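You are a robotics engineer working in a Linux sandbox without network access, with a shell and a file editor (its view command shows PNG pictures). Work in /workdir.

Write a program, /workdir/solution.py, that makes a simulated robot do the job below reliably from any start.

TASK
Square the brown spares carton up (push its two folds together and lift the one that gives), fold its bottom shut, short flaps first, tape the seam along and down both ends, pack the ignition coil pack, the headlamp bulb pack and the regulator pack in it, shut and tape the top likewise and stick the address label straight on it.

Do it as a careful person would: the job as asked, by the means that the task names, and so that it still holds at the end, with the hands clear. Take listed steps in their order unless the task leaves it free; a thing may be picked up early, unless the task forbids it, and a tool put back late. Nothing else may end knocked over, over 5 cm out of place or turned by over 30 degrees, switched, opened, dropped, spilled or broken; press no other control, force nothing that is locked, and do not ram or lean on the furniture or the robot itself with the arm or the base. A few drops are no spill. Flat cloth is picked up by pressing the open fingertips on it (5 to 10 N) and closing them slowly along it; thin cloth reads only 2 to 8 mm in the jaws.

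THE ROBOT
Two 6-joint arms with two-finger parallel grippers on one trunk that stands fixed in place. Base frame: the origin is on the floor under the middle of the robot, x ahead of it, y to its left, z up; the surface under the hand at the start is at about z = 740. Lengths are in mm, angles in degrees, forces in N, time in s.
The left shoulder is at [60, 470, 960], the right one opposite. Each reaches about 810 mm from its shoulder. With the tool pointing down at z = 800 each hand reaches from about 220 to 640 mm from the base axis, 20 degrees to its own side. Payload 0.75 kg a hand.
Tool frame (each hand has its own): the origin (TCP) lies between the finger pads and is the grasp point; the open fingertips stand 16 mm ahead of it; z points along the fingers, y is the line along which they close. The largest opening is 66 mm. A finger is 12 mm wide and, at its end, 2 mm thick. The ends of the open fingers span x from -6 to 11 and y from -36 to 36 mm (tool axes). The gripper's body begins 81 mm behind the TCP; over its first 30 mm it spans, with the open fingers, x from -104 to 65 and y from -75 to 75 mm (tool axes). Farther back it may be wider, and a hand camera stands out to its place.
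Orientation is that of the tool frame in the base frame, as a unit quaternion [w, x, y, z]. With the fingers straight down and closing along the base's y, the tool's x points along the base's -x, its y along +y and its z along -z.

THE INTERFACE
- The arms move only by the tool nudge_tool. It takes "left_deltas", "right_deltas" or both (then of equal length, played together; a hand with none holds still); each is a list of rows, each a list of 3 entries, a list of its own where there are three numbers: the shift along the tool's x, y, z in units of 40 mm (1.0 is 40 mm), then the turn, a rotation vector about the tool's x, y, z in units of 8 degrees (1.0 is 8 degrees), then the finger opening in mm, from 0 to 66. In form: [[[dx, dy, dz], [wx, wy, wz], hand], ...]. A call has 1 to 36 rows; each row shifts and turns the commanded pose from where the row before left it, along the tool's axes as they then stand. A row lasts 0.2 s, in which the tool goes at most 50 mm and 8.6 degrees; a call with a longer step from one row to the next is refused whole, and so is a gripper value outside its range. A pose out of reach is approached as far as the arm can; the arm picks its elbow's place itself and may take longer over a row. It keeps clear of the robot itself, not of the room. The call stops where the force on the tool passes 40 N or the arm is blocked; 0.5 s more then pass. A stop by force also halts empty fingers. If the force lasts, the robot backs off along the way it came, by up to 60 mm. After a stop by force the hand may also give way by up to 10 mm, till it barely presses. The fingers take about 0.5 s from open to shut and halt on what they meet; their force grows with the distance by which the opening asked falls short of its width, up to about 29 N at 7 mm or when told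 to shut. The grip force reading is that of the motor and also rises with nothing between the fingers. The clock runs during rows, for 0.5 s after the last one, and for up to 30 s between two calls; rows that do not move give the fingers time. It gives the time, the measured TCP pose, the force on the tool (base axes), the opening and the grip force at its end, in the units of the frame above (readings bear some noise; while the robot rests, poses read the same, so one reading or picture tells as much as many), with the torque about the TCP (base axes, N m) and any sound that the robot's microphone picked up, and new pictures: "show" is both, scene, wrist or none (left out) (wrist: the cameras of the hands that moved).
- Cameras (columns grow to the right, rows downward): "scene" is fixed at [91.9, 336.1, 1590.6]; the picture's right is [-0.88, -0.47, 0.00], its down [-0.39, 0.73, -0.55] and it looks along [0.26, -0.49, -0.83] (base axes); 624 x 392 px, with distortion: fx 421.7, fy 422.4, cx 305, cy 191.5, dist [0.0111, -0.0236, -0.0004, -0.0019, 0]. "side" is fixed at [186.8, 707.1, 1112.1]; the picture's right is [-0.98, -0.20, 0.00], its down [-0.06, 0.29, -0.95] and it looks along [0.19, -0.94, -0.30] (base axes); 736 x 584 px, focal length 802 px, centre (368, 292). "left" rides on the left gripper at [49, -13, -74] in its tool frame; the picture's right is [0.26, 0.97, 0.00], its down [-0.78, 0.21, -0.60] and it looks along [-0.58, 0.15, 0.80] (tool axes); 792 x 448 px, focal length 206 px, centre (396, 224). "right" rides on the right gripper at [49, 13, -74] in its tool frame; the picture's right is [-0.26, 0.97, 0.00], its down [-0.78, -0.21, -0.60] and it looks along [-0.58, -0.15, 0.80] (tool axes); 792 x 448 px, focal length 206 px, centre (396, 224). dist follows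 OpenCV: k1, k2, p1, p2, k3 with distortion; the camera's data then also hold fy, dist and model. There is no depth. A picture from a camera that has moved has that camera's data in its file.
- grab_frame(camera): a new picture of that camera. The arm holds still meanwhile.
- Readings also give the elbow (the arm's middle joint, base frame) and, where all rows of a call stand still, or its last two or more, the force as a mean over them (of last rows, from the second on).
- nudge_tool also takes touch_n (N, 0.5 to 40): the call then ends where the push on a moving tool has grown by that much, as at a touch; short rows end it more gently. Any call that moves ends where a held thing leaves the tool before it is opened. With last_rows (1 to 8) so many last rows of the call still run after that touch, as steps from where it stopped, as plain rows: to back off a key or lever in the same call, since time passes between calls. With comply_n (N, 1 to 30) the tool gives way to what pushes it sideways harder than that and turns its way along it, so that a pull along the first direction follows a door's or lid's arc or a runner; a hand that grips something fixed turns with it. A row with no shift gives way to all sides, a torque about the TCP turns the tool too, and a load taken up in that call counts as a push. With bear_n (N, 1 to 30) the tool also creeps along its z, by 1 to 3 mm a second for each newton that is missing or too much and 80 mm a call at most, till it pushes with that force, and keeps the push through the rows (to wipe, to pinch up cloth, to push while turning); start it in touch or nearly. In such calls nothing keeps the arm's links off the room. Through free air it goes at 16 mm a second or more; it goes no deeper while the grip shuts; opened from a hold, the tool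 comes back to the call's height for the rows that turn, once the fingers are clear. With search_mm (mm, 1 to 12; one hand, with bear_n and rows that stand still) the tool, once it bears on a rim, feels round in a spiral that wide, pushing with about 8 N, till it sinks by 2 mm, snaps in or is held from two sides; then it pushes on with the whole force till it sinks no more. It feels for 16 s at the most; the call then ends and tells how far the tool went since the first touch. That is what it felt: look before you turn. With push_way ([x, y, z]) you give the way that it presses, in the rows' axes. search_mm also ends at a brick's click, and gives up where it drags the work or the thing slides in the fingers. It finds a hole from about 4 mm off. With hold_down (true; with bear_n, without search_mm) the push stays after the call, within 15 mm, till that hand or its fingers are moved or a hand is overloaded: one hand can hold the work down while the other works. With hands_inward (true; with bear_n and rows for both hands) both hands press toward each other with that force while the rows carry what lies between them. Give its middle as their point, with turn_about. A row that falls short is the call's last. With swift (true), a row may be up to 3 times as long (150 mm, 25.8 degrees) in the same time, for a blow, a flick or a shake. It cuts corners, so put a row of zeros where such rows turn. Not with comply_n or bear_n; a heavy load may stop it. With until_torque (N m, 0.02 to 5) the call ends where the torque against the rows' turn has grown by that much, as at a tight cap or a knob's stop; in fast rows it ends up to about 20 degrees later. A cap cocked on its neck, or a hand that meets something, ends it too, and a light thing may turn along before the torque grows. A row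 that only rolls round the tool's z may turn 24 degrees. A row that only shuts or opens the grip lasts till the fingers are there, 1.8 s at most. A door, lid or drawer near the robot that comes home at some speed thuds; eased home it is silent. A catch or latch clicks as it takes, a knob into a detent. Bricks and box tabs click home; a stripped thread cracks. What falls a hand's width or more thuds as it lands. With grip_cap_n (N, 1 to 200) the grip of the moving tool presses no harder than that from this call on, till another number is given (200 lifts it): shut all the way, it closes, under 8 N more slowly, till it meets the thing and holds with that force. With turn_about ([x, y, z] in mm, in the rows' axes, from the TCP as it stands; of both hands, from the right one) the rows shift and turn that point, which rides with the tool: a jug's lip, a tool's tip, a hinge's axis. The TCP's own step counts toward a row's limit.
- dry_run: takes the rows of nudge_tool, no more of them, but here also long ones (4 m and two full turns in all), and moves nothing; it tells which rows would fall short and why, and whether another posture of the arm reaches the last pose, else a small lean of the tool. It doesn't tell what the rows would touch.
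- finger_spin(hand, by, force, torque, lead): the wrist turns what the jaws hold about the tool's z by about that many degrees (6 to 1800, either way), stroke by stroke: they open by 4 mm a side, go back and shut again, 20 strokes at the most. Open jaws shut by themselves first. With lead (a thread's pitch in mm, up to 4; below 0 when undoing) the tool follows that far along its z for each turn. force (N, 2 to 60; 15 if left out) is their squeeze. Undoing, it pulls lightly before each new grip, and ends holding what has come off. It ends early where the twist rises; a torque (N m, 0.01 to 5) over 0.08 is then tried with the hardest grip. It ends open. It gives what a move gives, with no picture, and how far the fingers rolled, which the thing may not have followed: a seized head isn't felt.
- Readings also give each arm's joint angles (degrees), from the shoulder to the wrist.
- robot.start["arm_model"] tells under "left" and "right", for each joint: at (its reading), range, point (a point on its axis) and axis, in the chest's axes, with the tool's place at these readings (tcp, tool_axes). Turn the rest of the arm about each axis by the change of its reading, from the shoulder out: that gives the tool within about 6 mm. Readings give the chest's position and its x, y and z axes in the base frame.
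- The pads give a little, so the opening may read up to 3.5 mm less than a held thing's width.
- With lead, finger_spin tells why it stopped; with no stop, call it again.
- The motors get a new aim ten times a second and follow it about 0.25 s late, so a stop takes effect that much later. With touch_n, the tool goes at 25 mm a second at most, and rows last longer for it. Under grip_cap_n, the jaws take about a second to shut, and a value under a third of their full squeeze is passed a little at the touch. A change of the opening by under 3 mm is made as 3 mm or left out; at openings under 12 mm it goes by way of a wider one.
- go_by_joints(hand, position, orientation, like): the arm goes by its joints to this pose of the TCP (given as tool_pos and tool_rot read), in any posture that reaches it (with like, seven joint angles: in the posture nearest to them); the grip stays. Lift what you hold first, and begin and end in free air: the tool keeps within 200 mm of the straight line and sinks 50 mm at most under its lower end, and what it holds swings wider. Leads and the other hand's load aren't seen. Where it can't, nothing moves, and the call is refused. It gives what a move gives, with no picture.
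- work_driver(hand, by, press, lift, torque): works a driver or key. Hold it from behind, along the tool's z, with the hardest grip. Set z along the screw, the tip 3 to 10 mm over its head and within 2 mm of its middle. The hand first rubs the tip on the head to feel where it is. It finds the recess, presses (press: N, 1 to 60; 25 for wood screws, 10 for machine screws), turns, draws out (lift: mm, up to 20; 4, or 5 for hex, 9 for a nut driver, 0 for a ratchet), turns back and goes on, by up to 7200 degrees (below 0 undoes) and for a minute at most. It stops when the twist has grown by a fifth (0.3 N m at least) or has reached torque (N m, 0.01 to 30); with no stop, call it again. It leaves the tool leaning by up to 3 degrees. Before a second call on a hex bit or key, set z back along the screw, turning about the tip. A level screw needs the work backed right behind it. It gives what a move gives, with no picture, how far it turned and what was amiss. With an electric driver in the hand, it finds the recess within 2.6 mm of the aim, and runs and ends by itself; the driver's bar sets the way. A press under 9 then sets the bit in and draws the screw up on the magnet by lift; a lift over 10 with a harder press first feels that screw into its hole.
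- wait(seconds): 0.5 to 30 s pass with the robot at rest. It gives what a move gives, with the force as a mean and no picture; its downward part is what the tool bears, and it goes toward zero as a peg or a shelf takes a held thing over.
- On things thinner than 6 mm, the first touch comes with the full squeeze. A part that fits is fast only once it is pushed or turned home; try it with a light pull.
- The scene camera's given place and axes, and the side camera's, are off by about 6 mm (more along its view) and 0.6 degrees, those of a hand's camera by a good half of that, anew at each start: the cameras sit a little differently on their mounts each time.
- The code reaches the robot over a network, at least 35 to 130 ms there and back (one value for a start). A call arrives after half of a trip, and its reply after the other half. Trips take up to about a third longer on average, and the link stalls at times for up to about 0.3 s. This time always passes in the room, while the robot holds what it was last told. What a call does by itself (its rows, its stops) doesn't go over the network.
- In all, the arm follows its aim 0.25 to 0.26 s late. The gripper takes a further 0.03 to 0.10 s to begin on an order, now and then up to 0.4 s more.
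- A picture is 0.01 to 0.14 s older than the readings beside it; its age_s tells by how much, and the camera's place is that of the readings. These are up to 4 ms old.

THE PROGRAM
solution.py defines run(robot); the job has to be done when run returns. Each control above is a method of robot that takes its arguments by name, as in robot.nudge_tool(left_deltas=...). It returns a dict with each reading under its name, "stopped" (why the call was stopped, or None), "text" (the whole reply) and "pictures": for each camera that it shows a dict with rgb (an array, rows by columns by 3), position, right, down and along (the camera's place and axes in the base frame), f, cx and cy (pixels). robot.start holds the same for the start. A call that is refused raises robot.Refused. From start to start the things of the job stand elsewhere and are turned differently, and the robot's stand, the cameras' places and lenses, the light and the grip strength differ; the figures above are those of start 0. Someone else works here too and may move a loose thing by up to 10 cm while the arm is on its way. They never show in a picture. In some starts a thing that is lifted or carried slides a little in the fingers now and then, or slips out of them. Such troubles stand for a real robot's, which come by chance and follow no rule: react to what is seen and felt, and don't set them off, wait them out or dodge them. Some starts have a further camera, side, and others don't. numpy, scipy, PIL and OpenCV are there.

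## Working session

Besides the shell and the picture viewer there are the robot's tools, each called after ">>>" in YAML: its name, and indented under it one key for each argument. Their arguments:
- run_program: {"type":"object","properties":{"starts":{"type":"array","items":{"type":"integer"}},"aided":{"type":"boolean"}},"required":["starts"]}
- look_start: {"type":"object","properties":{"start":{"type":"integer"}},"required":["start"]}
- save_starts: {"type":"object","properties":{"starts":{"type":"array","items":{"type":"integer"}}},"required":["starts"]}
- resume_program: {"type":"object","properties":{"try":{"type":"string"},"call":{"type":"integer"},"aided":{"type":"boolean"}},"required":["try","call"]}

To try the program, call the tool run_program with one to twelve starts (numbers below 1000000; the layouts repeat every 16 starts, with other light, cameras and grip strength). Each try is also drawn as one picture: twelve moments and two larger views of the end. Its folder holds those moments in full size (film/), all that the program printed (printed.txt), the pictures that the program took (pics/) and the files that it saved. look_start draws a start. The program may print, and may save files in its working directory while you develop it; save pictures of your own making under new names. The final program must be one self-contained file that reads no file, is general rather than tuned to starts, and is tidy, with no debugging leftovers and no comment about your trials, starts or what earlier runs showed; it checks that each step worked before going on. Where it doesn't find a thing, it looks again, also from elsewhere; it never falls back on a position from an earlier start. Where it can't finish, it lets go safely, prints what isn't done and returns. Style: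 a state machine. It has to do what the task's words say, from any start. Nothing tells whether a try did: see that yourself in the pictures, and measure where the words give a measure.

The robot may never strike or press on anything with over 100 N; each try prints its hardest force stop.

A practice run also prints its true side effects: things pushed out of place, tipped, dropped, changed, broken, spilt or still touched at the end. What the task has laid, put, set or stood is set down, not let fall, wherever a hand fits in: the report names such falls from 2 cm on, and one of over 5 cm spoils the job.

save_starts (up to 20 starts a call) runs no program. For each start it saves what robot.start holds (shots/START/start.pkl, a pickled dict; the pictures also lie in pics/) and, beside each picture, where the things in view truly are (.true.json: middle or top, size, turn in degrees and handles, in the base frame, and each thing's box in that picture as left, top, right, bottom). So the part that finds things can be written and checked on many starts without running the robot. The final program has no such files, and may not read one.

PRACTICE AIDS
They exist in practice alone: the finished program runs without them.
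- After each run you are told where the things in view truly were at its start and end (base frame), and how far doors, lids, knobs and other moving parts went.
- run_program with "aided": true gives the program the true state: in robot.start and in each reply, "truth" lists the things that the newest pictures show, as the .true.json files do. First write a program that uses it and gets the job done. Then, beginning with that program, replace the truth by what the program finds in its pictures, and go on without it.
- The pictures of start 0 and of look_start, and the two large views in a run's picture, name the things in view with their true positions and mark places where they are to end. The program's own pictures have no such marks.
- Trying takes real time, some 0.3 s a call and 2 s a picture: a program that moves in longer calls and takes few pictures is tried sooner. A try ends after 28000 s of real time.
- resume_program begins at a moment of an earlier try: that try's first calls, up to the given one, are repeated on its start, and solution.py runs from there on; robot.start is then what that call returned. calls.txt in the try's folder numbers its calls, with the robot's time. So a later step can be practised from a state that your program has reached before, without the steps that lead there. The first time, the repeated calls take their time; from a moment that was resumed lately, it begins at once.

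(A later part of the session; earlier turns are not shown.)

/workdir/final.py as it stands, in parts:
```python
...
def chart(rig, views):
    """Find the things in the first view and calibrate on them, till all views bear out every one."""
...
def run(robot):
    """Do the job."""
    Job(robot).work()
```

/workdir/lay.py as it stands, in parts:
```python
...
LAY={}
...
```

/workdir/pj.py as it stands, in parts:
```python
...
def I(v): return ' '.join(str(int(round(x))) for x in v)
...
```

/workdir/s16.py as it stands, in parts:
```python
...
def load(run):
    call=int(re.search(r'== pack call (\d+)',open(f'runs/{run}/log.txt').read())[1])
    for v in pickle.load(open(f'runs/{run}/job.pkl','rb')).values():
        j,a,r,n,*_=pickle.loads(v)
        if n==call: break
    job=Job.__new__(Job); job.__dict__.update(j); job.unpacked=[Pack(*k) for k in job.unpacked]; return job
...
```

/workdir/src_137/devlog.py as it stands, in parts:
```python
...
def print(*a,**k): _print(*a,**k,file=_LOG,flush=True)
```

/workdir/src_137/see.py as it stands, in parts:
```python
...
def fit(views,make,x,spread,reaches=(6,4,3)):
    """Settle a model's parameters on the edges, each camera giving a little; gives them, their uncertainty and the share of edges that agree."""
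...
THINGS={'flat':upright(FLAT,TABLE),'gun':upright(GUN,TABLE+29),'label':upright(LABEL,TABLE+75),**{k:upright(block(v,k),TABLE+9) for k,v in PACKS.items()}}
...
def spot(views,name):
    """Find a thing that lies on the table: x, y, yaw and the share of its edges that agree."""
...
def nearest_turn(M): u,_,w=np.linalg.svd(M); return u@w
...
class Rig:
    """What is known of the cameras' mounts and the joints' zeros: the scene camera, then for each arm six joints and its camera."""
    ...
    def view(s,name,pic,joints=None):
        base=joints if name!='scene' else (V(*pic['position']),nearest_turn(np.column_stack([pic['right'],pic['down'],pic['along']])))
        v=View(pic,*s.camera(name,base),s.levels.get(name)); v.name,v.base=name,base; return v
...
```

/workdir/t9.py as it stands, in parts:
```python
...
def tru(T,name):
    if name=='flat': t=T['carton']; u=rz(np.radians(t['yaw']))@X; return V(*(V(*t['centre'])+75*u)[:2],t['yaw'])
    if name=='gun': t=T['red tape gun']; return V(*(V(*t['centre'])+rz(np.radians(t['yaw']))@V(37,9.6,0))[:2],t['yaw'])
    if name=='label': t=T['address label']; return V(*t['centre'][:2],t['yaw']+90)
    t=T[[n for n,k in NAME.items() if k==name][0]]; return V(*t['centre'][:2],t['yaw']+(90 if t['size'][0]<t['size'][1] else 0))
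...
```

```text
truly, at the start (base frame, mm): brown spares carton middle [457.0, -121.0, 742.0], turned -85.0 degrees; ignition coil pack middle [398.0, 261.0, 770.0], turned -96.0 degrees; brown spares carton inside top [413.0, -125.0, 818.0], turned -85.0 degrees; headlamp bulb pack middle [342.0, 158.0, 771.0], turned -96.0 degrees; regulator pack middle [431.0, 149.0, 767.0], turned -96.0 degrees; address label middle [582.0, 211.0, 815.0], turned -98.0 degrees; brown spares carton left bottom flap middle [369.0, -94.0, 748.0], turned to 0.0 degrees (shut 90.0, open 0.0); brown spares carton front bottom flap middle [369.0, -129.0, 742.0], turned to 0.0 degrees (shut 90.0, open 0.0); small goods board middle [391.0, 193.0, 744.0], turned -96.0 degrees; brown spares carton left wall middle [454.0, -86.0, 748.0], turned to 2.0 degrees (shut 90.0, open 0.0); brown spares carton back bottom flap middle [382.0, -279.0, 751.0], turned to 0.0 degrees (shut 90.0, open 0.0); brown spares carton back wall middle [471.0, -271.0, 751.0], turned to 178.0 degrees (shut 90.0, open 0.0); label feeder middle [608.0, 207.0, 777.0], turned -98.0 degrees; brown spares carton left top flap middle [539.0, -79.0, 748.0], turned to 0.0 degrees (shut 90.0, open 0.0); brown spares carton front top flap middle [546.0, -113.0, 742.0], turned to 0.0 degrees (shut 90.0, open 0.0); brown spares carton back top flap middle [559.0, -262.0, 751.0], turned to 0.0 degrees (shut 90.0, open 0.0)
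truly, at the end (base frame, mm): brown spares carton middle [324.0, -237.0, 792.0], turned 133.0 degrees; ignition coil pack middle [364.0, -159.0, 767.0], turned -46.0 degrees; brown spares carton inside top [380.0, -184.0, 748.0], turned 133.0 degrees; headlamp bulb pack middle [409.0, -184.0, 768.0], turned -136.0 degrees; regulator pack middle [393.0, -164.0, 808.0], turned -134.0 degrees; address label middle [407.0, -161.0, 845.0], turned -136.0 degrees; brown spares carton front top flap middle [352.0, -211.0, 843.0], turned to 90.3 degrees (shut 90.0, open 0.0); brown spares carton left top flap middle [427.0, -237.0, 837.0], turned to 93.5 degrees (shut 90.0, open 0.0); red tape gun middle [464.0, -467.0, 769.0], turned 19.0 degrees; brown spares carton left wall middle [455.0, -263.0, 792.0], turned to 87.4 degrees (shut 90.0, open 0.0); brown spares carton back top flap middle [404.0, -153.0, 843.0], turned to 90.4 degrees (shut 90.0, open 0.0); brown spares carton right top flap middle [328.0, -127.0, 836.0], turned to 94.4 degrees (shut 90.0, open 0.0); brown spares carton front bottom flap middle [352.0, -211.0, 742.0], turned to 90.0 degrees (shut 90.0, open 0.0); brown spares carton left bottom flap middle [427.0, -236.0, 745.0], turned to 89.7 degrees (shut 90.0, open 0.0); small goods board middle [391.0, 193.0, 744.0], turned -96.0 degrees
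truly, parts that move: brown spares carton left bottom flap turns from 90 (shut) to 0 (open) degrees: 0 at the start, 0 to 172 on the way, 89.7 at the end; brown spares carton front bottom flap turns from 90 (shut) to 0 (open) degrees: 0 at the start, 0 to 90.4 on the way, 90 at the end; brown spares carton left wall turns from 90 (shut) to 0 (open) degrees: 2 at the start, 2 to 135 on the way, 87.4 at the end; brown spares carton back bottom flap turns from 90 (shut) to 0 (open) degrees: 0 at the start, -8.7 to 90.4 on the way, 90 at the end; brown spares carton back wall turns from 90 (shut) to 0 (open) degrees: 178 at the start, 45 to 178 on the way, 92.6 at the end; brown spares carton left top flap turns from 90 (shut) to 0 (open) degrees: 0 at the start, 0 to 172 on the way, 93.5 at the end; brown spares carton front top flap turns from 90 (shut) to 0 (open) degrees: 0 at the start, -0.6 to 90.4 on the way, 90.3 at the end; brown spares carton back top flap turns from 90 (shut) to 0 (open) degrees: 0 at the start, -3.9 to 90.4 on the way, 90.4 at the end
The job is done.

start 86: the program ran to its end; ended at 907 s after 462 calls; force stops 0; side effects: none; picture: runs/138_start86/film.png
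truly, at the start (base frame, mm): brown spares carton middle [407.0, -105.0, 742.0], turned -111.0 degrees; ignition coil pack middle [332.0, 248.0, 770.0], turned -90.0 degrees; brown spares carton inside top [365.0, -89.0, 818.0], turned -111.0 degrees; headlamp bulb pack middle [287.0, 140.0, 771.0], turned -90.0 degrees; regulator pack middle [377.0, 140.0, 767.0], turned -90.0 degrees; address label middle [493.0, 209.0, 815.0], turned -74.0 degrees; brown spares carton back wall middle [354.0, -245.0, 751.0], turned to 178.0 degrees (shut 90.0, open 0.0); brown spares carton left wall middle [420.0, -72.0, 748.0], turned to 2.0 degrees (shut 90.0, open 0.0); brown spares carton front top flap middle [490.0, -136.0, 742.0], turned to 0.0 degrees (shut 90.0, open 0.0); brown spares carton back top flap middle [437.0, -276.0, 751.0], turned to 0.0 degrees (shut 90.0, open 0.0); brown spares carton front bottom flap middle [324.0, -73.0, 742.0], turned to 0.0 degrees (shut 90.0, open 0.0); brown spares carton back bottom flap middle [271.0, -214.0, 751.0], turned to 0.0 degrees (shut 90.0, open 0.0); brown spares carton left top flap middle [499.0, -102.0, 748.0], turned to 0.0 degrees (shut 90.0, open 0.0); brown spares carton left bottom flap middle [340.0, -42.0, 748.0], turned to 0.0 degrees (shut 90.0, open 0.0); brown spares carton right bottom flap middle [262.0, -248.0, 744.0], turned to -0.0 degrees (shut 90.0, open 0.0); small goods board middle [332.0, 180.0, 744.0], turned -90.0 degrees
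truly, at the end (base frame, mm): brown spares carton middle [333.0, -235.0, 792.0], turned 133.0 degrees; ignition coil pack middle [372.0, -156.0, 767.0], turned -46.0 degrees; brown spares carton inside top [389.0, -183.0, 748.0], turned 133.0 degrees; headlamp bulb pack middle [419.0, -182.0, 768.0], turned -137.0 degrees; regulator pack middle [403.0, -161.0, 808.0], turned -134.0 degrees; address label middle [415.0, -158.0, 845.0], turned -137.0 degrees; brown spares carton front top flap middle [361.0, -209.0, 843.0], turned to 90.4 degrees (shut 90.0, open 0.0); brown spares carton left top flap middle [437.0, -235.0, 836.0], turned to 95.3 degrees (shut 90.0, open 0.0); red tape gun middle [466.0, -529.0, 769.0], turned 32.0 degrees; brown spares carton left wall middle [464.0, -262.0, 792.0], turned to 87.5 degrees (shut 90.0, open 0.0); brown spares carton back top flap middle [413.0, -151.0, 843.0], turned to 90.4 degrees (shut 90.0, open 0.0); brown spares carton right top flap middle [338.0, -125.0, 835.0], turned to 95.7 degrees (shut 90.0, open 0.0); brown spares carton front bottom flap middle [361.0, -209.0, 742.0], turned to 90.0 degrees (shut 90.0, open 0.0); brown spares carton left bottom flap middle [436.0, -235.0, 745.0], turned to 89.7 degrees (shut 90.0, open 0.0); small goods board middle [332.0, 180.0, 744.0], turned -90.0 degrees; yellow patch lead middle [556.0, 590.0, 742.0]
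truly, parts that move: brown spares carton back wall turns from 90 (shut) to 0 (open) degrees: 178 at the start, 45 to 178 on the way, 92.5 at the end; brown spares carton left wall turns from 90 (shut) to 0 (open) degrees: 2 at the start, 2 to 135 on the way, 87.5 at the end; brown spares carton front top flap turns from 90 (shut) to 0 (open) degrees: 0 at the start, -0.7 to 90.5 on the way, 90.4 at the end; brown spares carton back top flap turns from 90 (shut) to 0 (open) degrees: 0 at the start, -2.6 to 90.5 on the way, 90.4 at the end; brown spares carton front bottom flap turns from 90 (shut) to 0 (open) degrees: 0 at the start, 0 to 90.4 on the way, 90 at the end; brown spares carton back bottom flap turns from 90 (shut) to 0 (open) degrees: 0 at the start, -8.7 to 90.5 on the way, 90 at the end; brown spares carton left top flap turns from 90 (shut) to 0 (open) degrees: 0 at the start, 0 to 172 on the way, 95.3 at the end; brown spares carton left bottom flap turns from 90 (shut) to 0 (open) degrees: 0 at the start, 0 to 172 on the way, 89.7 at the end
stow: what was held has left the fingers
The job is done.

start 87: the program ran to its end; ended at 902 s after 463 calls; force stops 0; side effects: none; picture: runs/138_start87/film.png
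truly, at the start (base frame, mm): brown spares carton middle [447.0, -124.0, 742.0], turned -87.0 degrees; ignition coil pack middle [340.0, 198.0, 770.0], turned -8.0 degrees; brown spares carton inside top [402.0, -126.0, 818.0], turned -87.0 degrees; headlamp bulb pack middle [441.0, 138.0, 771.0], turned -8.0 degrees; regulator pack middle [453.0, 227.0, 767.0], turned -8.0 degrees; address label middle [590.0, 185.0, 815.0], turned -63.0 degrees; small goods board middle [408.0, 188.0, 744.0], turned -8.0 degrees; brown spares carton left bottom flap middle [361.0, -93.0, 748.0], turned to 0.0 degrees (shut 90.0, open 0.0); brown spares carton front bottom flap middle [358.0, -128.0, 742.0], turned to 0.0 degrees (shut 90.0, open 0.0); brown spares carton back bottom flap middle [365.0, -278.0, 751.0], turned to 0.0 degrees (shut 90.0, open 0.0); brown spares carton left wall middle [445.0, -89.0, 748.0], turned to 2.0 degrees (shut 90.0, open 0.0); brown spares carton right bottom flap middle [371.0, -313.0, 744.0], turned to -0.0 degrees (shut 90.0, open 0.0); brown spares carton back wall middle [454.0, -274.0, 751.0], turned to 178.0 degrees (shut 90.0, open 0.0); brown spares carton right wall middle [456.0, -309.0, 744.0], turned to 2.0 degrees (shut 90.0, open 0.0); label feeder middle [613.0, 197.0, 777.0], turned -63.0 degrees; brown spares carton left top flap middle [530.0, -85.0, 748.0], turned to 0.0 degrees (shut 90.0, open 0.0)
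truly, at the end (base frame, mm): brown spares carton middle [327.0, -243.0, 792.0], turned 132.0 degrees; ignition coil pack middle [370.0, -164.0, 767.0], turned 133.0 degrees; brown spares carton inside top [384.0, -192.0, 748.0], turned 132.0 degrees; headlamp bulb pack middle [416.0, -190.0, 768.0], turned 42.0 degrees; regulator pack middle [399.0, -172.0, 808.0], turned -136.0 degrees; address label middle [412.0, -167.0, 845.0], turned -139.0 degrees; small goods board middle [408.0, 188.0, 744.0], turned -8.0 degrees
truly, parts that move: brown spares carton left bottom flap turns from 90 (shut) to 0 (open) degrees: 0 at the start, 0 to 172 on the way, 89.7 at the end; brown spares carton front bottom flap turns from 90 (shut) to 0 (open) degrees: 0 at the start, 0 to 90.4 on the way, 90 at the end; brown spares carton back bottom flap turns from 90 (shut) to 0 (open) degrees: 0 at the start, -8.1 to 90.4 on the way, 90 at the end; brown spares carton left wall turns from 90 (shut) to 0 (open) degrees: 2 at the start, 2 to 135 on the way, 87.4 at the end; brown spares carton right bottom flap turns from 90 (shut) to 0 (open) degrees: -0 at the start, -0 to 172 on the way, 89.8 at the end; brown spares carton back wall turns from 90 (shut) to 0 (open) degrees: 178 at the start, 45 to 178 on the way, 92.6 at the end; brown spares carton right wall turns from 90 (shut) to 0 (open) degrees: 2 at the start, 2 to 87.7 on the way, 87.4 at the end; brown spares carton left top flap turns from 90 (shut) to 0 (open) degrees: 0 at the start, 0 to 172 on the way, 95.9 at the end
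The job is done.

start 88: the program ran to its end; ended at 924 s after 473 calls; force stops 0; side effects: none; picture: runs/138_start88/film.png
truly, at the start (base frame, mm): brown spares carton middle [386.0, -200.0, 742.0], turned -93.0 degrees; ignition coil pack middle [346.0, 239.0, 770.0], turned -97.0 degrees; brown spares carton inside top [341.0, -197.0, 818.0], turned -93.0 degrees; headlamp bulb pack middle [288.0, 138.0, 771.0], turned -97.0 degrees; regulator pack middle [378.0, 127.0, 767.0], turned -97.0 degrees; address label middle [508.0, 98.0, 815.0], turned -115.0 degrees; brown spares carton back wall middle [377.0, -350.0, 751.0], turned to 178.0 degrees (shut 90.0, open 0.0); brown spares carton left wall middle [388.0, -165.0, 748.0], turned to 2.0 degrees (shut 90.0, open 0.0); brown spares carton back top flap middle [465.0, -355.0, 751.0], turned to 0.0 degrees (shut 90.0, open 0.0); brown spares carton front top flap middle [474.0, -206.0, 742.0], turned to 0.0 degrees (shut 90.0, open 0.0); brown spares carton left top flap middle [473.0, -170.0, 748.0], turned to 0.0 degrees (shut 90.0, open 0.0); brown spares carton back bottom flap middle [288.0, -344.0, 751.0], turned to 0.0 degrees (shut 90.0, open 0.0); brown spares carton front bottom flap middle [297.0, -195.0, 742.0], turned to 0.0 degrees (shut 90.0, open 0.0); brown spares carton left bottom flap middle [303.0, -160.0, 748.0], turned to 0.0 degrees (shut 90.0, open 0.0); small goods board middle [338.0, 172.0, 744.0], turned -97.0 degrees; label feeder middle [531.0, 87.0, 777.0], turned -115.0 degrees
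truly, at the end (base frame, mm): brown spares carton middle [320.0, -254.0, 792.0], turned 131.0 degrees; ignition coil pack middle [364.0, -175.0, 767.0], turned -49.0 degrees; brown spares carton inside top [378.0, -204.0, 748.0], turned 131.0 degrees; headlamp bulb pack middle [404.0, -206.0, 768.0], turned -139.0 degrees; regulator pack middle [392.0, -187.0, 808.0], turned 43.0 degrees; address label middle [401.0, -176.0, 845.0], turned -140.0 degrees; brown spares carton front top flap middle [349.0, -229.0, 843.0], turned to 90.2 degrees (shut 90.0, open 0.0); brown spares carton left top flap middle [423.0, -259.0, 838.0], turned to 91.9 degrees (shut 90.0, open 0.0); red tape gun middle [436.0, -537.0, 769.0], turned 16.0 degrees; brown spares carton left wall middle [449.0, -286.0, 792.0], turned to 87.5 degrees (shut 90.0, open 0.0); brown spares carton back top flap middle [403.0, -174.0, 843.0], turned to 90.4 degrees (shut 90.0, open 0.0); brown spares carton right top flap middle [329.0, -145.0, 836.0], turned to 94.9 degrees (shut 90.0, open 0.0); brown spares carton front bottom flap middle [349.0, -229.0, 742.0], turned to 90.0 degrees (shut 90.0, open 0.0); brown spares carton left bottom flap middle [423.0, -259.0, 745.0], turned to 89.7 degrees (shut 90.0, open 0.0); small goods board middle [338.0, 172.0, 744.0], turned -97.0 degrees; brown spares carton right wall middle [303.0, -117.0, 792.0], turned to 87.5 degrees (shut 90.0, open 0.0)
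truly, parts that move: brown spares carton back wall turns from 90 (shut) to 0 (open) degrees: 178 at the start, 45 to 178 on the way, 92.5 at the end; brown spares carton left wall turns from 90 (shut) to 0 (open) degrees: 2 at the start, 2 to 135 on the way, 87.5 at the end; brown spares carton back top flap turns from 90 (shut) to 0 (open) degrees: 0 at the start, -4 to 90.5 on the way, 90.4 at the end; brown spares carton front top flap turns from 90 (shut) to 0 (open) degrees: 0 at the start, -1.5 to 90.4 on the way, 90.2 at the end; brown spares carton left top flap turns from 90 (shut) to 0 (open) degrees: 0 at the start, -0.1 to 172 on the way, 91.9 at the end; brown spares carton back bottom flap turns from 90 (shut) to 0 (open) degrees: 0 at the start, -8.5 to 90.4 on the way, 90 at the end; brown spares carton front bottom flap turns from 90 (shut) to 0 (open) degrees: 0 at the start, -0.8 to 90.5 on the way, 90 at the end; brown spares carton left bottom flap turns from 90 (shut) to 0 (open) degrees: 0 at the start, 0 to 172 on the way, 89.7 at the end
crease_short: the short flap was not pinched
The job is done.

start 89: the program ran to its end; ended at 908 s after 467 calls; force stops 0; side effects: none; picture: runs/138_start89/film.png
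truly, at the start (base frame, mm): brown spares carton middle [488.0, -150.0, 742.0], turned -80.0 degrees; ignition coil pack middle [393.0, 215.0, 770.0], turned -98.0 degrees; brown spares carton inside top [444.0, -158.0, 818.0], turned -80.0 degrees; headlamp bulb pack middle [333.0, 115.0, 771.0], turned -98.0 degrees; regulator pack middle [422.0, 102.0, 767.0], turned -98.0 degrees; address label middle [590.0, 92.0, 815.0], turned -91.0 degrees; small goods board middle [383.0, 148.0, 744.0], turned -98.0 degrees; brown spares carton left bottom flap middle [398.0, -131.0, 748.0], turned to 0.0 degrees (shut 90.0, open 0.0); brown spares carton front bottom flap middle [401.0, -166.0, 742.0], turned to 0.0 degrees (shut 90.0, open 0.0); brown spares carton left wall middle [482.0, -115.0, 748.0], turned to 2.0 degrees (shut 90.0, open 0.0); brown spares carton back bottom flap middle [428.0, -313.0, 751.0], turned to 0.0 degrees (shut 90.0, open 0.0); brown spares carton back wall middle [515.0, -297.0, 751.0], turned to 178.0 degrees (shut 90.0, open 0.0); brown spares carton right bottom flap middle [438.0, -347.0, 744.0], turned to -0.0 degrees (shut 90.0, open 0.0); label feeder middle [616.0, 92.0, 777.0], turned -91.0 degrees; brown spares carton left top flap middle [565.0, -100.0, 748.0], turned to 0.0 degrees (shut 90.0, open 0.0); brown spares carton front top flap middle [575.0, -134.0, 742.0], turned to 0.0 degrees (shut 90.0, open 0.0)
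truly, at the end (base frame, mm): brown spares carton middle [314.0, -245.0, 792.0], turned 132.0 degrees; ignition coil pack middle [354.0, -170.0, 767.0], turned 134.0 degrees; brown spares carton inside top [371.0, -194.0, 748.0], turned 132.0 degrees; headlamp bulb pack middle [400.0, -194.0, 768.0], turned -136.0 degrees; regulator pack middle [386.0, -176.0, 808.0], turned 45.0 degrees; address label middle [397.0, -167.0, 845.0], turned -137.0 degrees
truly, parts that move: brown spares carton left bottom flap turns from 90 (shut) to 0 (open) degrees: 0 at the start, 0 to 172 on the way, 89.7 at the end; brown spares carton front bottom flap turns from 90 (shut) to 0 (open) degrees: 0 at the start, -0.2 to 90.4 on the way, 90 at the end; brown spares carton left wall turns from 90 (shut) to 0 (open) degrees: 2 at the start, 2 to 135 on the way, 87.4 at the end; brown spares carton back bottom flap turns from 90 (shut) to 0 (open) degrees: 0 at the start, -8.2 to 90.4 on the way, 90 at the end; brown spares carton back wall turns from 90 (shut) to 0 (open) degrees: 178 at the start, 45 to 178 on the way, 92.6 at the end; brown spares carton right bottom flap turns from 90 (shut) to 0 (open) degrees: -0 at the start, -0 to 172 on the way, 89.8 at the end; brown spares carton left top flap turns from 90 (shut) to 0 (open) degrees: 0 at the start, 0 to 172 on the way, 92.6 at the end; brown spares carton front top flap turns from 90 (shut) to 0 (open) degrees: 0 at the start, -0.8 to 90.4 on the way, 90.3 at the end
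long_flaps: a long flap is not folded
The job is done.

start 90: the program ran to its end; ended at 949 s after 480 calls; force stops 0; side effects: none; picture: runs/138_start90/film.png
truly, at the start (base frame, mm): brown spares carton middle [472.0, -208.0, 742.0], turned -94.0 degrees; ignition coil pack middle [372.0, 110.0, 770.0], turned -75.0 degrees; brown spares carton inside top [428.0, -205.0, 818.0], turned -94.0 degrees; headlamp bulb pack middle [356.0, -6.0, 771.0], turned -75.0 degrees; regulator pack middle [443.0, 17.0, 767.0], turned -75.0 degrees; address label middle [567.0, 110.0, 815.0], turned -80.0 degrees; brown spares carton front bottom flap middle [384.0, -202.0, 742.0], turned to 0.0 degrees (shut 90.0, open 0.0); brown spares carton left bottom flap middle [390.0, -168.0, 748.0], turned to 0.0 degrees (shut 90.0, open 0.0); brown spares carton left wall middle [475.0, -173.0, 748.0], turned to 2.0 degrees (shut 90.0, open 0.0); brown spares carton back bottom flap middle [374.0, -352.0, 751.0], turned to 0.0 degrees (shut 90.0, open 0.0); brown spares carton back wall middle [463.0, -358.0, 751.0], turned to 178.0 degrees (shut 90.0, open 0.0); brown spares carton front top flap middle [561.0, -214.0, 742.0], turned to 0.0 degrees (shut 90.0, open 0.0); brown spares carton left top flap middle [559.0, -179.0, 748.0], turned to 0.0 degrees (shut 90.0, open 0.0); brown spares carton back top flap middle [551.0, -364.0, 751.0], turned to 0.0 degrees (shut 90.0, open 0.0); small goods board middle [389.0, 44.0, 744.0], turned -75.0 degrees; label feeder middle [593.0, 115.0, 777.0], turned -80.0 degrees
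truly, at the end (base frame, mm): brown spares carton middle [308.0, -272.0, 792.0], turned 131.0 degrees; ignition coil pack middle [353.0, -190.0, 767.0], turned -49.0 degrees; brown spares carton inside top [366.0, -222.0, 748.0], turned 131.0 degrees; headlamp bulb pack middle [396.0, -220.0, 768.0], turned 42.0 degrees; regulator pack middle [379.0, -203.0, 808.0], turned -136.0 degrees; address label middle [391.0, -197.0, 845.0], turned -139.0 degrees; brown spares carton front top flap middle [337.0, -247.0, 843.0], turned to 90.4 degrees (shut 90.0, open 0.0); brown spares carton left top flap middle [411.0, -276.0, 835.0], turned to 95.7 degrees (shut 90.0, open 0.0); brown spares carton left wall middle [437.0, -304.0, 792.0], turned to 87.4 degrees (shut 90.0, open 0.0); brown spares carton back top flap middle [391.0, -192.0, 843.0], turned to 90.4 degrees (shut 90.0, open 0.0); brown spares carton right top flap middle [317.0, -162.0, 837.0], turned to 93.1 degrees (shut 90.0, open 0.0); brown spares carton front bottom flap middle [337.0, -247.0, 742.0], turned to 90.0 degrees (shut 90.0, open 0.0); brown spares carton left bottom flap middle [411.0, -276.0, 745.0], turned to 89.7 degrees (shut 90.0, open 0.0); red tape gun middle [491.0, -571.0, 769.0], turned 11.0 degrees; brown spares carton right wall middle [291.0, -134.0, 792.0], turned to 87.4 degrees (shut 90.0, open 0.0); brown spares carton back wall middle [420.0, -167.0, 792.0], turned to 92.6 degrees (shut 90.0, open 0.0)
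truly, parts that move: brown spares carton front bottom flap turns from 90 (shut) to 0 (open) degrees: 0 at the start, -0.1 to 90.5 on the way, 90 at the end; brown spares carton left bottom flap turns from 90 (shut) to 0 (open) degrees: 0 at the start, 0 to 172 on the way, 89.7 at the end; brown spares carton left wall turns from 90 (shut) to 0 (open) degrees: 2 at the start, 2 to 135 on the way, 87.4 at the end; brown spares carton back bottom flap turns from 90 (shut) to 0 (open) degrees: 0 at the start, -8.8 to 90.5 on the way, 90 at the end; brown spares carton back wall turns from 90 (shut) to 0 (open) degrees: 178 at the start, 45 to 178 on the way, 92.6 at the end; brown spares carton front top flap turns from 90 (shut) to 0 (open) degrees: 0 at the start, 0 to 90.5 on the way, 90.4 at the end; brown spares carton left top flap turns from 90 (shut) to 0 (open) degrees: 0 at the start, 0 to 172 on the way, 95.7 at the end; brown spares carton back top flap turns from 90 (shut) to 0 (open) degrees: 0 at the start, -2.8 to 90.4 on the way, 90.4 at the end
The job is done.

start 91: the program ran to its end; ended at 905 s after 454 calls; force stops 0; side effects: none; picture: runs/138_start91/film.png
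truly, at the start (base frame, mm): brown spares carton middle [376.0, -180.0, 742.0], turned -99.0 degrees; ignition coil pack middle [337.0, 222.0, 770.0], turned -93.0 degrees; brown spares carton inside top [332.0, -173.0, 818.0], turned -99.0 degrees; headlamp bulb pack middle [285.0, 117.0, 771.0], turned -93.0 degrees; regulator pack middle [375.0, 112.0, 767.0], turned -93.0 degrees; address label middle [533.0, 99.0, 815.0], turned -84.0 degrees; small goods board middle [333.0, 154.0, 744.0], turned -93.0 degrees; label feeder middle [559.0, 102.0, 777.0], turned -84.0 degrees; brown spares carton left wall middle [382.0, -145.0, 748.0], turned to 2.0 degrees (shut 90.0, open 0.0); brown spares carton left bottom flap middle [298.0, -132.0, 748.0], turned to 0.0 degrees (shut 90.0, open 0.0); brown spares carton front bottom flap middle [288.0, -166.0, 742.0], turned to 0.0 degrees (shut 90.0, open 0.0); brown spares carton back wall middle [352.0, -328.0, 751.0], turned to 178.0 degrees (shut 90.0, open 0.0); brown spares carton left top flap middle [465.0, -158.0, 748.0], turned to 0.0 degrees (shut 90.0, open 0.0); brown spares carton front top flap middle [464.0, -194.0, 742.0], turned to 0.0 degrees (shut 90.0, open 0.0); brown spares carton back bottom flap middle [265.0, -314.0, 751.0], turned to 0.0 degrees (shut 90.0, open 0.0); brown spares carton back top flap middle [440.0, -342.0, 751.0], turned to 0.0 degrees (shut 90.0, open 0.0)
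truly, at the end (base frame, mm): brown spares carton middle [317.0, -243.0, 792.0], turned 134.0 degrees; ignition coil pack middle [354.0, -163.0, 767.0], turned -45.0 degrees; brown spares carton inside top [373.0, -190.0, 748.0], turned 134.0 degrees; headlamp bulb pack middle [397.0, -189.0, 768.0], turned -135.0 degrees; regulator pack middle [383.0, -171.0, 808.0], turned 46.0 degrees; address label middle [395.0, -167.0, 845.0], turned -137.0 degrees; brown spares carton front top flap middle [345.0, -216.0, 843.0], turned to 90.3 degrees (shut 90.0, open 0.0); red tape gun middle [415.0, -594.0, 769.0], turned 19.0 degrees; brown spares carton left top flap middle [420.0, -242.0, 837.0], turned to 92.8 degrees (shut 90.0, open 0.0); brown spares carton left wall middle [448.0, -268.0, 792.0], turned to 87.4 degrees (shut 90.0, open 0.0); brown spares carton back top flap middle [396.0, -159.0, 843.0], turned to 90.6 degrees (shut 90.0, open 0.0); brown spares carton right top flap middle [320.0, -132.0, 831.0], turned to 102.5 degrees (shut 90.0, open 0.0); brown spares carton front bottom flap middle [345.0, -216.0, 742.0], turned to 90.0 degrees (shut 90.0, open 0.0); brown spares carton left bottom flap middle [420.0, -242.0, 745.0], turned to 89.7 degrees (shut 90.0, open 0.0); yellow patch lead middle [556.0, 540.0, 742.0]; small goods board middle [333.0, 154.0, 744.0], turned -93.0 degrees
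truly, parts that move: brown spares carton left wall turns from 90 (shut) to 0 (open) degrees: 2 at the start, 2 to 135 on the way, 87.4 at the end; brown spares carton left bottom flap turns from 90 (shut) to 0 (open) degrees: 0 at the start, 0 to 172 on the way, 89.7 at the end; brown spares carton front bottom flap turns from 90 (shut) to 0 (open) degrees: 0 at the start, 0 to 90.4 on the way, 90 at the end; brown spares carton back wall turns from 90 (shut) to 0 (open) degrees: 178 at the start, 45 to 178 on the way, 92.6 at the end; brown spares carton left top flap turns from 90 (shut) to 0 (open) degrees: 0 at the start, 0 to 172 on the way, 92.8 at the end; brown spares carton front top flap turns from 90 (shut) to 0 (open) degrees: 0 at the start, -0.7 to 90.4 on the way, 90.3 at the end; brown spares carton back bottom flap turns from 90 (shut) to 0 (open) degrees: 0 at the start, -8.4 to 90.4 on the way, 90 at the end; brown spares carton back top flap turns from 90 (shut) to 0 (open) degrees: 0 at the start, -2.9 to 90.6 on the way, 90.6 at the end
crease_short: the short flap was not pinched
The job is done.
```

```bash
cd /workdir; cat src/j7.py; tail -14 runs/138_start81/calls.txt; ls runs/138_start81/pics | tail -16 | tr '\n' ' '
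```

```text
LABEL_AT=37
def label_pinch(p,yaw,tilt,skew):
    """The left hand's pose with its fingertips at p, one above the other, for a label that points along yaw and that far down."""
    return tip(p,tilted(heading(yaw),90-tilt,-90)@rv(Y*skew))
def at_feeder(x,skew,back=0,up=0): return label_pinch(V(x[0],x[1],TABLE+75+up)-heading(x[2])*(40+back),x[2],20,skew)
def on_label(rim,along,up,push=0,gap=None):
    """The upright right hand with both fingertips on the label."""
    return tip(rim.at(along,LABEL_AT,3.5+up),tilted(rim.along,0))+(gap,-Z*push)
class Labelling:
    """Sticking the label on."""
    def take_label(s):
        """Pinch the end that overhangs the feeder and peel the label off."""
        A=s.arms; h='left'; x=s.places['label']
        s.skew=min(range(-24,25,6),key=lambda k:abs(k)+100*(not -163<ik(h,*at_feeder(x,k))[3]<0))
        A.play({h:A.over(h,*at_feeder(x,s.skew,50,50),880,24)})
        s.places['label']=seen=s.locate('label',THINGS['label'],[x],(8,8,5),('scene',h),V(x[0],x[1],TABLE+75),900); s.tell('l0',('scene','side',h))
        if norm(seen[:2]-x[:2])>25: return 'take_label'
        at=lambda *w:at_feeder(seen,s.skew,*w)
        A.approach(left=[at(45,15),at(30),at(20),at(0)]); A.grip(h,0,200); s.tell('l2',('side',h))
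        A.path(h,[at(0,8),at(15,40)],5,free=()); A.path(h,[at(40,130)],10,free=()); s.tell('l4',('scene','side',h))
        return 'lay_label'
    def lay_label(s):
        """Touch the label's hanging end down, lower the rest about that end, hold it and draw the fingers out."""
        A=s.arms; h='left'; rim=Rim(s.places['box'],s.end); old=rim.c
        def at(angle,up=0,back=0):
            t=np.radians(angle); return label_pinch(rim.at(57-96*np.cos(t)-back,LABEL_AT,3.5+96*np.sin(t)+up),rim.yaw,np.interp(angle,(5,35),(28,20)),s.skew)
        A.play({h:A.over(h,*at(45,55),905),'right':A.over('right',*vantage('right',rim.c,330),900,44)}); rim=s.find_box(1); s.tell('m0',('scene','side',h,'right'))
        if norm(rim.c-old)>25: return 'lay_label'
        A.approach(left=[at(45,40),at(45,25),at(45,10)])
        A.path(h,[at(a) for a in np.linspace(45,4,16)],4,free=()); s.tell('m3',('side','right'))
        A.play({'right':A.over('right',*on_label(rim,35,30)[:2],870,44)})
        A.path('right',[on_label(rim,35,8),on_label(rim,35,0,8),on_label(rim,35,8),on_label(rim,5,8),on_label(rim,5,0,10)],5,free=())
        A.path(h,[at(4,4)+(10,),at(4,4),at(4,4),at(4,4,15)],3,free=()); A.path(h,[at(4,6,45),at(4,40,90)],5,free=()); s.tell('m7',('side','left'))
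        return 'press_label'
    def press_label(s):
        A=s.arms; rim=Rim(s.places['box'],s.end)
        for gap,spots in((54,(-12,-30,-46,10,29,46)),(18,(46,23,0,-23,-46))):
            A.path('right',[on_label(rim,a,*w,gap) for a in spots for w in((8,0),(0,7),(8,0))],8,free=())
        A.path('right',[on_label(rim,0,80)]); return 'check_label'
    def check_label(s):
        """See that the label lies straight on the lid."""
        A=s.arms; rim=Rim(s.places['box'],s.end); A.play({h:A.over(h,*vantage(h,rim.c,300),900,66) for h in SIDE}); rim=s.find_box(1)
        x=s.locate('label',upright(LABEL,rim.c[2]+3),[V(*rim.at(0,LABEL_AT,0)[:2],rim.yaw)],(8,8,5),('scene',*SIDE),rim.c,900)
        if abs(x[2]-rim.yaw)<8 and norm(x[:2]-rim.at(0,LABEL_AT,0)[:2])<20: s.tick('sticking the label on straight')
        return 'finish'
424 821.0 s nudge_tool
425 822.2 s nudge_tool
426 823.5 s nudge_tool
427 827.1 s nudge_tool
428 828.9 s nudge_tool
429 831.3 s nudge_tool
430 839.1 s nudge_tool
431 841.7 s nudge_tool
432 841.7 s grab_frame
433 841.8 s grab_frame
434 841.9 s grab_frame
435 842.7 s grab_frame
436 842.8 s grab_frame
437 842.9 s grab_frame
442_right.json 442_right.png 454_right.json 454_right.png 464_scene.json 464_scene.png 465_left.json 465_left.png 466_right.json 466_right.png 467_scene.json 467_scene.png 468_left.json 468_left.png 469_right.json 469_right.png 
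```

```bash
cd /workdir && ls runs/138_start81/pics | head -40 | tr '\n' ' '; cat runs/138_start81/pics/004_left.json | cut -c1-600; cat s4.py | cut -c1-260; grep -n "def spot" -A28 src/see.py | cut -c1-260; python3 mont.py x 2 1 runs/138_start81/pics/002_scene.png runs/138_start81/pics/004_left.png runs/138_start81/pics/008_left.png runs/138_start81/pics/467_scene.png
```

```text
000_left.json 000_left.png 000_right.json 000_right.png 000_scene.json 000_scene.png 000_side.json 000_side.png 002_scene.json 002_scene.png 004_left.json 004_left.png 005_right.json 005_right.png 008_left.json 008_left.png 009_right.json 009_right.png 011_left.json 011_left.png 012_right.json 012_right.png 015_left.json 015_left.png 016_right.json 016_right.png 021_left.json 021_left.png 022_right.json 022_right.png 025_scene.json 025_scene.png 026_left.json 026_left.png 027_right.json 027_right.png 047_scene.json 047_scene.png 048_left.json 048_left.png {"position": [215.5, 73.8, 921.1], "right": [0.0657, 0.9949, 0.0761], "down": [0.1462, -0.085, 0.9856], "along": [0.9871, -0.0537, -0.151], "f": 206.5, "cx": 396.0, "cy": 224.0, "age_s": 0.025}
from pj import *
import sys,re
from multiprocessing import Pool
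_cal=Rig.calibrate
def one(run):
    fs=sorted(glob.glob(f'runs/{run}/p*_*.pkl'),key=lambda f:int(re.search(r'/p(\d+)_',f)[1]))[SK:SK+11]; rig=Rig(); log=[]
    views=[pview(run,int(re.search(r'/p(\d+)_',f)[1]),rig)[0] for f in fs]; t0=time.time()
    def cal(s,v,p):
        p,sh=_cal(s,v,p); log.append(I([100*a for a in sh.values()])); return p,sh
    Rig.calibrate=cal; pr=print; chart.__globals__['print']=lambda *a:log.append(' '.join(f'{n}:{s}' for n,(x,s) in a[1].items()))
    try:
        P=chart(rig,views); L=LAY[int(run.split('start')[1])%16]; E={}
        for n,x in P.items():
            try: e=x-tru(L,n); e[2]=(e[2]+90)%180-90; E[n]=I(e)
            except KeyError: pass
        out=', '.join(E.values())+' gun '+I(P['gun'])
    except Trouble as t: out='TROUBLE '+str(t)
    return f"{run} {time.time()-t0:.0f}s {out} || "+' | '.join(log)
SK=int(sys.argv[1])
with Pool(2) as p:
    for l in p.imap(one,sys.argv[2:]): print(l,flush=True)
193:def spot(views,name):
194-    """Find a thing that lies on the table: x, y, yaw and the share of its edges that agree."""
195-    make=THINGS[name]
196-    if name=='flat':
197-        x=search(views,make,V(*patch(views,CARD,250,TABLE+8,(300,600,-450,50))[:2],-90),120,12,45,5); x=search(views,make,x,16,4,5,2.5)
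198-    elif name=='gun':
199-        x=search(views,make,V(*patch(views,RED,70,TABLE+54,GUN_AREA)[:2],0),150,10,60,6); x=search(views,make,by_handle(views,x)[0],12,4,6,3)
200-    elif name=='label':
201-        x=search(views,make,V(*patch(views,WHITE,90,TABLE+75,(420,680,20,320))[:2],0),36,4,60,5)
202-    else:
203-        x=search(views,make,V(*patch(views,name,60,TABLE+40,PACK_AREA)[:2],0),52,4,90,7.5)
204-    x,_,share=fit(views,make,x,(8,8,6),(5,3,3)); return x,share
205-def nearest_turn(M): u,_,w=np.linalg.svd(M); return u@w
206-TIP_CORNERS=np.array([[8,-33.7,16],[8,33.7,16]])
207-class Rig:
208-    """What is known of the cameras' mounts and the joints' zeros: the scene camera, then for each arm six joints and its camera."""
209-    SPREAD=np.r_[[7]*3,[.6]*3,np.tile([1,1,1,3,1.5,2,3.5,2.5,4.5,.35,.35,.35],2)]
210-    def __init__(s): s.fix=np.zeros(30); s.levels={}
211-    def zeros(s,hand,fix=None): return (s.fix if fix is None else fix)[6 if hand=='left' else 18:][:12]
212-    def mount(s,hand,fix=None):
213-        a=s.zeros(hand,fix); return CAMP[hand]+a[6:9],nearest_turn(CAMA[hand])@rv(a[9:])
214-    def camera(s,name,base,fix=None):
215-        if name=='scene': a=s.fix if fix is None else fix; return base[0]+a[:3],base[1]@rv(a[3:6])
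216-        p,R=fk(name,base+s.zeros(name,fix)[:6]); c,C=s.mount(name,fix); return p+R@c,R@C
217-    def view(s,name,pic,joints=None):
218-        base=joints if name!='scene' else (V(*pic['position']),nearest_turn(np.column_stack([pic['right'],pic['down'],pic['along']])))
219-        v=View(pic,*s.camera(name,base),s.levels.get(name)); v.name,v.base=name,base; return v
220-    def fingertips(s,hand,views):
221-        """The two fingertips' corners in a hand's pictures: the fingers alone are dark in all of them."""
```

View /workdir/v/m.png

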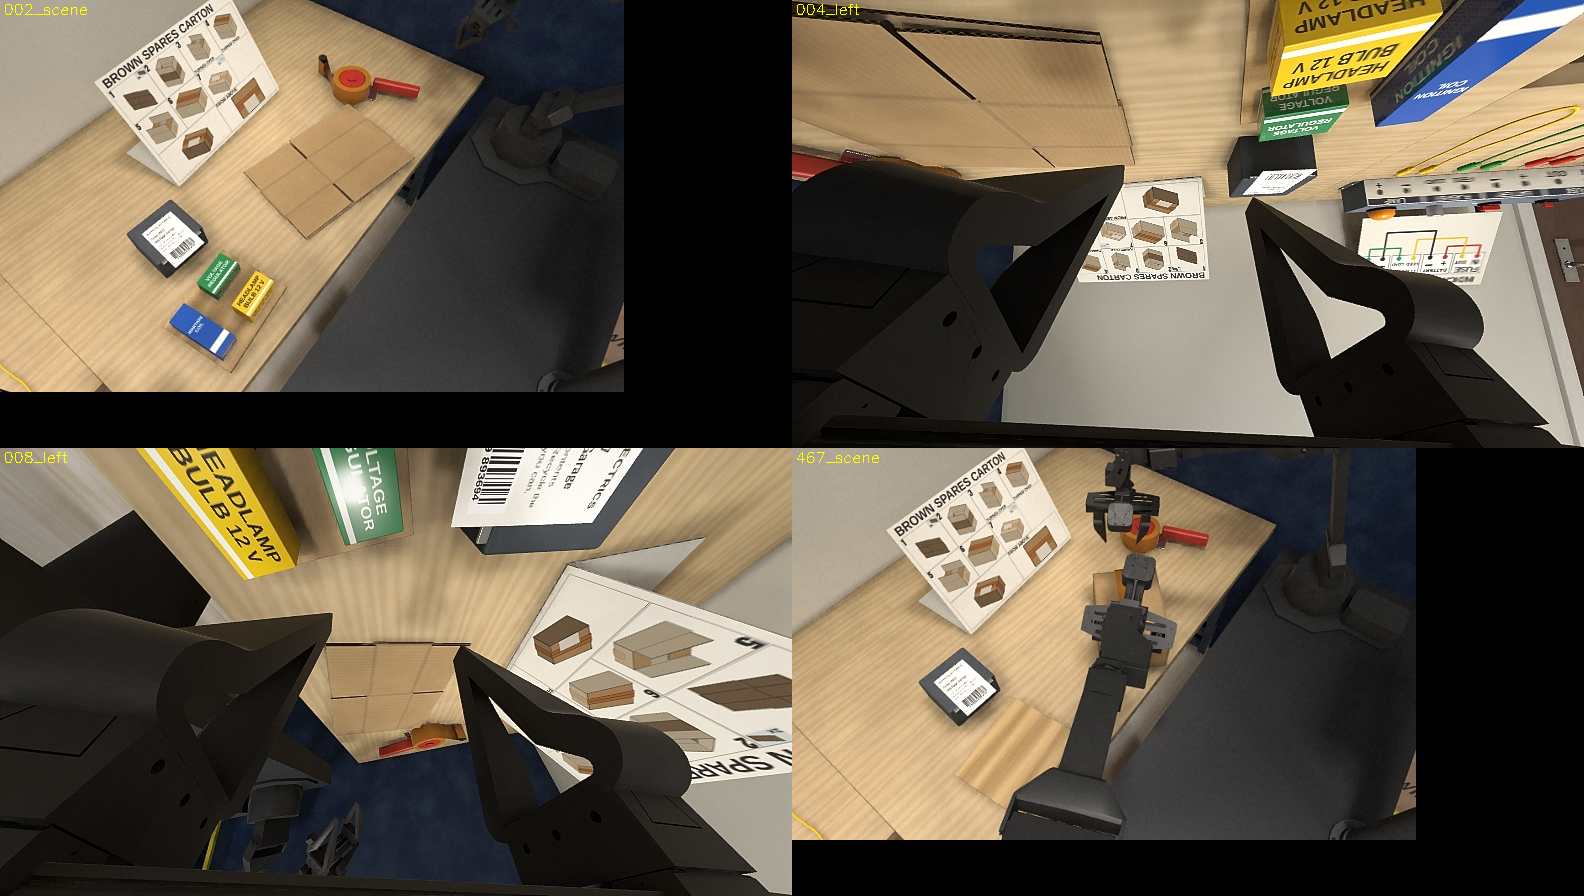

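```bash
cd /workdir && cat > s5.py <<'E'
from pj import *
import sys,json
from multiprocessing import Pool
# s5.py RUNDIR...: survey replayed from the pics of a tidy run
def jview(f,rig):
    d=json.load(open(f)); cam=f.split('_')[-1][:-5]; d['rgb']=cv2.imread(f[:-4]+'png')[:,:,::-1].copy(); q=None
    if cam!='scene':
        C=nearest_turn(np.column_stack([d['right'],d['down'],d['along']])); R=C@nearest_turn(CAMA[cam]).T; q=ik(cam,V(*d['position'])-R@CAMP[cam],R)
    return rig.view(cam,d,q)
def one(run):
    fs=[f for f in sorted(glob.glob(f'runs/{run}/pics/*.json')) if '/000_' not in f][:11]; rig=Rig(); views=[jview(f,rig) for f in fs]; log=[]
    chart.__globals__['print']=lambda *a:log.append(' '.join(f'{n}:{s}' for n,(x,s) in a[1].items()))
    x,sh=spot(views[:1],'label'); log.append(f'first {I(x)} {sh:.2f}')
    try:
        P=chart(rig,views); L=LAY[int(run.split('start')[1])%16]; E={}
        for n,x in P.items():
            try: e=x-tru(L,n); e[2]=(e[2]+90)%180-90; E[n]=I(e)
            except KeyError: pass
        out=', '.join(E.values())+' label '+I(P['label'])+' shares '+I([100*fit(views,THINGS[n],x,(8,8,6))[2] for n,x in P.items()])+' '+str([n if isinstance(n,str) else n for n in P])
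    except Trouble as t: out='TROUBLE '+str(t)
    return f"{run} {out} || "+' | '.join(log)
if __name__=='__main__':
  with Pool(2) as p:
    for l in p.imap(one,sys.argv[1:]): print(l,flush=True)
E
python3 s5.py 138_start81 138_start80; grep -n "def patch" -A10 src/see.py | cut -c1-260;  grep -n "^THINGS\|^LABEL\|^WHITE\|WHITE=" src/see.py | cut -c1-360
```

```text
138_start81 6 1 1, 148 -131 7, 5 0 1, 6 0 0, 5 0 1 label 694 52 3 shares 72 68 16 70 85 71 ['flat', 'gun', 'label', 1, 2, 3] || first 676 45 3 0.61 | 1:0.69 2:0.85 3:0.71
138_start80 1 -1 0, -1 0 0, -1 -1 0, 0 -2 0, 0 -1 0 label 505 120 0 shares 77 63 81 74 84 72 ['flat', 'gun', 'label', 1, 2, 3] || first 511 113 1 0.97 | 1:0.75 2:0.84 3:0.72
181:def patch(views,kind,size,z,area):
182-    """Middles of the places on the level z where a patch of that size best shows the material."""
183-    xs,ys=np.arange(area[0],area[1],3.),np.arange(area[2],area[3],3.); P=np.stack(np.meshgrid(xs,ys,[z]),-1)[:,:,0]
184-    m=sum(view.shows(kind,P) for view in views); m=cv2.GaussianBlur(m,(0,0),size/9)-cv2.GaussianBlur(m,(0,0),size/3)
185-    return P[np.unravel_index(m.argmax(),m.shape)]
186-PACK_AREA=(265,600,-300,400); GUN_AREA=(230,720,-760,420)
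187-def by_handle(views,x):
188-    """The lying gun, turned about its roll to where its handle best covers red; and how much of the handle shows red then."""
189-    back=HANDLE+[(a,b,14) for a in range(-56,57,8) for b in(-6,0,6)]; yaws=np.arange(-180,180,1.5)
190-    points=V(x[0],x[1],TABLE+29)+np.array([back@turn(Z,yaw).T for yaw in yaws]); red=np.array([view.shows(RED,points).mean(1)*(view.p[2]-TABLE>.6*norm(view.p[:2]-x[:2])) for view in views])
191-    best=sum(np.roll(red.sum(0),k) for k in(-1,0,1)).argmax(); share=red[:,best].max()
43:LABEL=block((114,76,.4),WHITE); FEEDER=block((118,120,75),GREY).placed(X*26,np.eye(3)); STAND=block((400,1200,833),GREY)
175:THINGS={'flat':upright(FLAT,TABLE),'gun':upright(GUN,TABLE+29),'label':upright(LABEL,TABLE+75),**{k:upright(block(v,k),TABLE+9) for k,v in PACKS.items()}}
```

```bash
cd /workdir; grep -n "ikn\?(" src/{see,arms,j?}.py | grep -v "margin(ik" | cut -c1-230; cat src/j4.py | sed -n 1,200p | grep -n "def find_gun" -A12 | cut -c1-260; grep -n "def calibrate" -A34 src/see.py | cut -c1-240
```

```text
src/arms.py:26:    q=ik(hand,*poses[0][:2],flip); least=margin(q)
src/arms.py:29:        n=ikn(hand,*w[:2],q); least=min(least,margin(n) if n is None or np.abs(n-q).max()<70 else -50); q=n
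src/arms.py:42:        q=np.delete(s.now[h+'_joint angles'],2); n=ikn(h,*s.reading(h),q); return q if n is None else n
src/arms.py:57:            n=ikn(h,w[0],w[1],q)
src/arms.py:98:        q0=ikn(h,*(start or s.goal[h]),s.joints(h)); q1=ik(h,p,R,flip)
src/j7.py:15:        s.skew=min(range(-24,25,6),key=lambda k:abs(k)+100*(not -163<ik(h,*at_feeder(x,k))[3]<0))
33:    def find_gun(s):
34-        """Look for the gun all over the table."""
35-        def near(scene):
36-            p=patch([scene],RED,70,TABLE+50,GUN_AREA); return p if scene.shows(RED,p)>.3 else V(*s.places['gun'][:2],p[2])
37-        x,share=spot(s.look_round(near,HEIGHT[s.end]+130)[0],'gun'); print('   gun',I(x),round(share,2))
38-        if share>.3: s.places['gun']=x
39-        return 'take_gun'
40:    def find_gun_in_hand(s):
41-        """Note how the gun sits in the fingers; false if that cannot be seen."""
42-        A=s.arms; p,R=A.pose('right'); view=s.view('right')
43-        def make(x): at,G=gun_in_hand(x); return GUN.placed(p+R@at,R@G)
44-        held,_,share=max((fit([view],make,s.held+V(turn,0,0,slid,0,0),(6,3,3,10,1.5,6),(10,7,4,3)) for turn,slid in((0,0),(-7,0),(7,0),(0,-12),(0,12))),key=lambda f:f[2])
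45-        print('   held',s.robot.n,np.round(held,1),round(share,2))
46-        if share>.35: s.held=held
47-        return share>.35
48-    def aim_gun(s):
49-        """Bring the gun beside the far end of the carton, and see how it sits in the fingers."""
50-        A=s.arms; rim=Rim(s.places['box'],s.end); s.find_gun_in_hand()
51-        A.play({'right':A.over('right',*gun_at(rim,s.held,185,-20,0)[:2],815),'left':A.over('left',*rim.on_both(46,0,60)[:2],rim.c[2]+80,66)}); s.tell('g3',('scene','right','side'))
52-        if not s.find_gun_in_hand(): raise Trouble('the tape gun sits wrongly in the hand')
242:    def calibrate(s,views,places):
243-        """Fit cameras, joint zeros and the things' places to all pictures at once."""
244-        names=list(places); tips={}
245-        def shape(x): return sum((THINGS[n](x[30+3*i:]) for i,n in enumerate(names[1:],1)),THINGS[names[0]](x[30:]))
246-        x=np.r_[s.fix,np.ravel([places[n] for n in names])]; mean=np.r_[np.zeros(30),x[30:]]; spread=np.r_[s.SPREAD,np.tile([25,25,5],len(names))]
247-        for hand in SIDE:
248-            own=[v for v in views if v.name==hand]
249-            if own and (t:=s.fingertips(hand,own)) is not None: tips[hand]=(own[0],t)
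250-        used=[v for v in views if v.name=='scene' or s.aim(v,shape(x))]
251-        for turn,reach in enumerate((3,6,4,3,3)):
252-            found=[(v,o) for v in used if (o:=measure(v,shape(x),reach))]
253-            w=np.concatenate([o['clear']*(.5 if v.name=='scene' else .2) for v,o in found]+[np.ones(4)]*len(tips))
254-            def misfit(x):
255-                m=shape(x)
256-                return w,np.concatenate([offsets(v,o,m,*s.camera(v.name,v.base,x)) for v,o in found]+[(v.project(TIP_CORNERS,*s.mount(h,x))-t).ravel() for h,(v,t) in tips.items()])
257-            for soft in((8,2) if turn==0 else(max(.8,reach/4),)): x,H,r=solve(misfit,x,spread,mean,soft)
258-            s.fix=x[:30]; used=views if len(used)>.75*len(views) else used
259-            for v in views: v.p,v.R=s.camera(v.name,v.base)
260-        shares=dict.fromkeys(views,0)
261-        for v,o in found: shares[v]=(o['clear']*(np.abs(r[:len(o['uv'])])<1.6)).sum()/max(o['open'].sum(),30); r=r[len(o['uv']):]
262-        return {n:x[30+3*i:33+3*i] for i,n in enumerate(names)},shares
```

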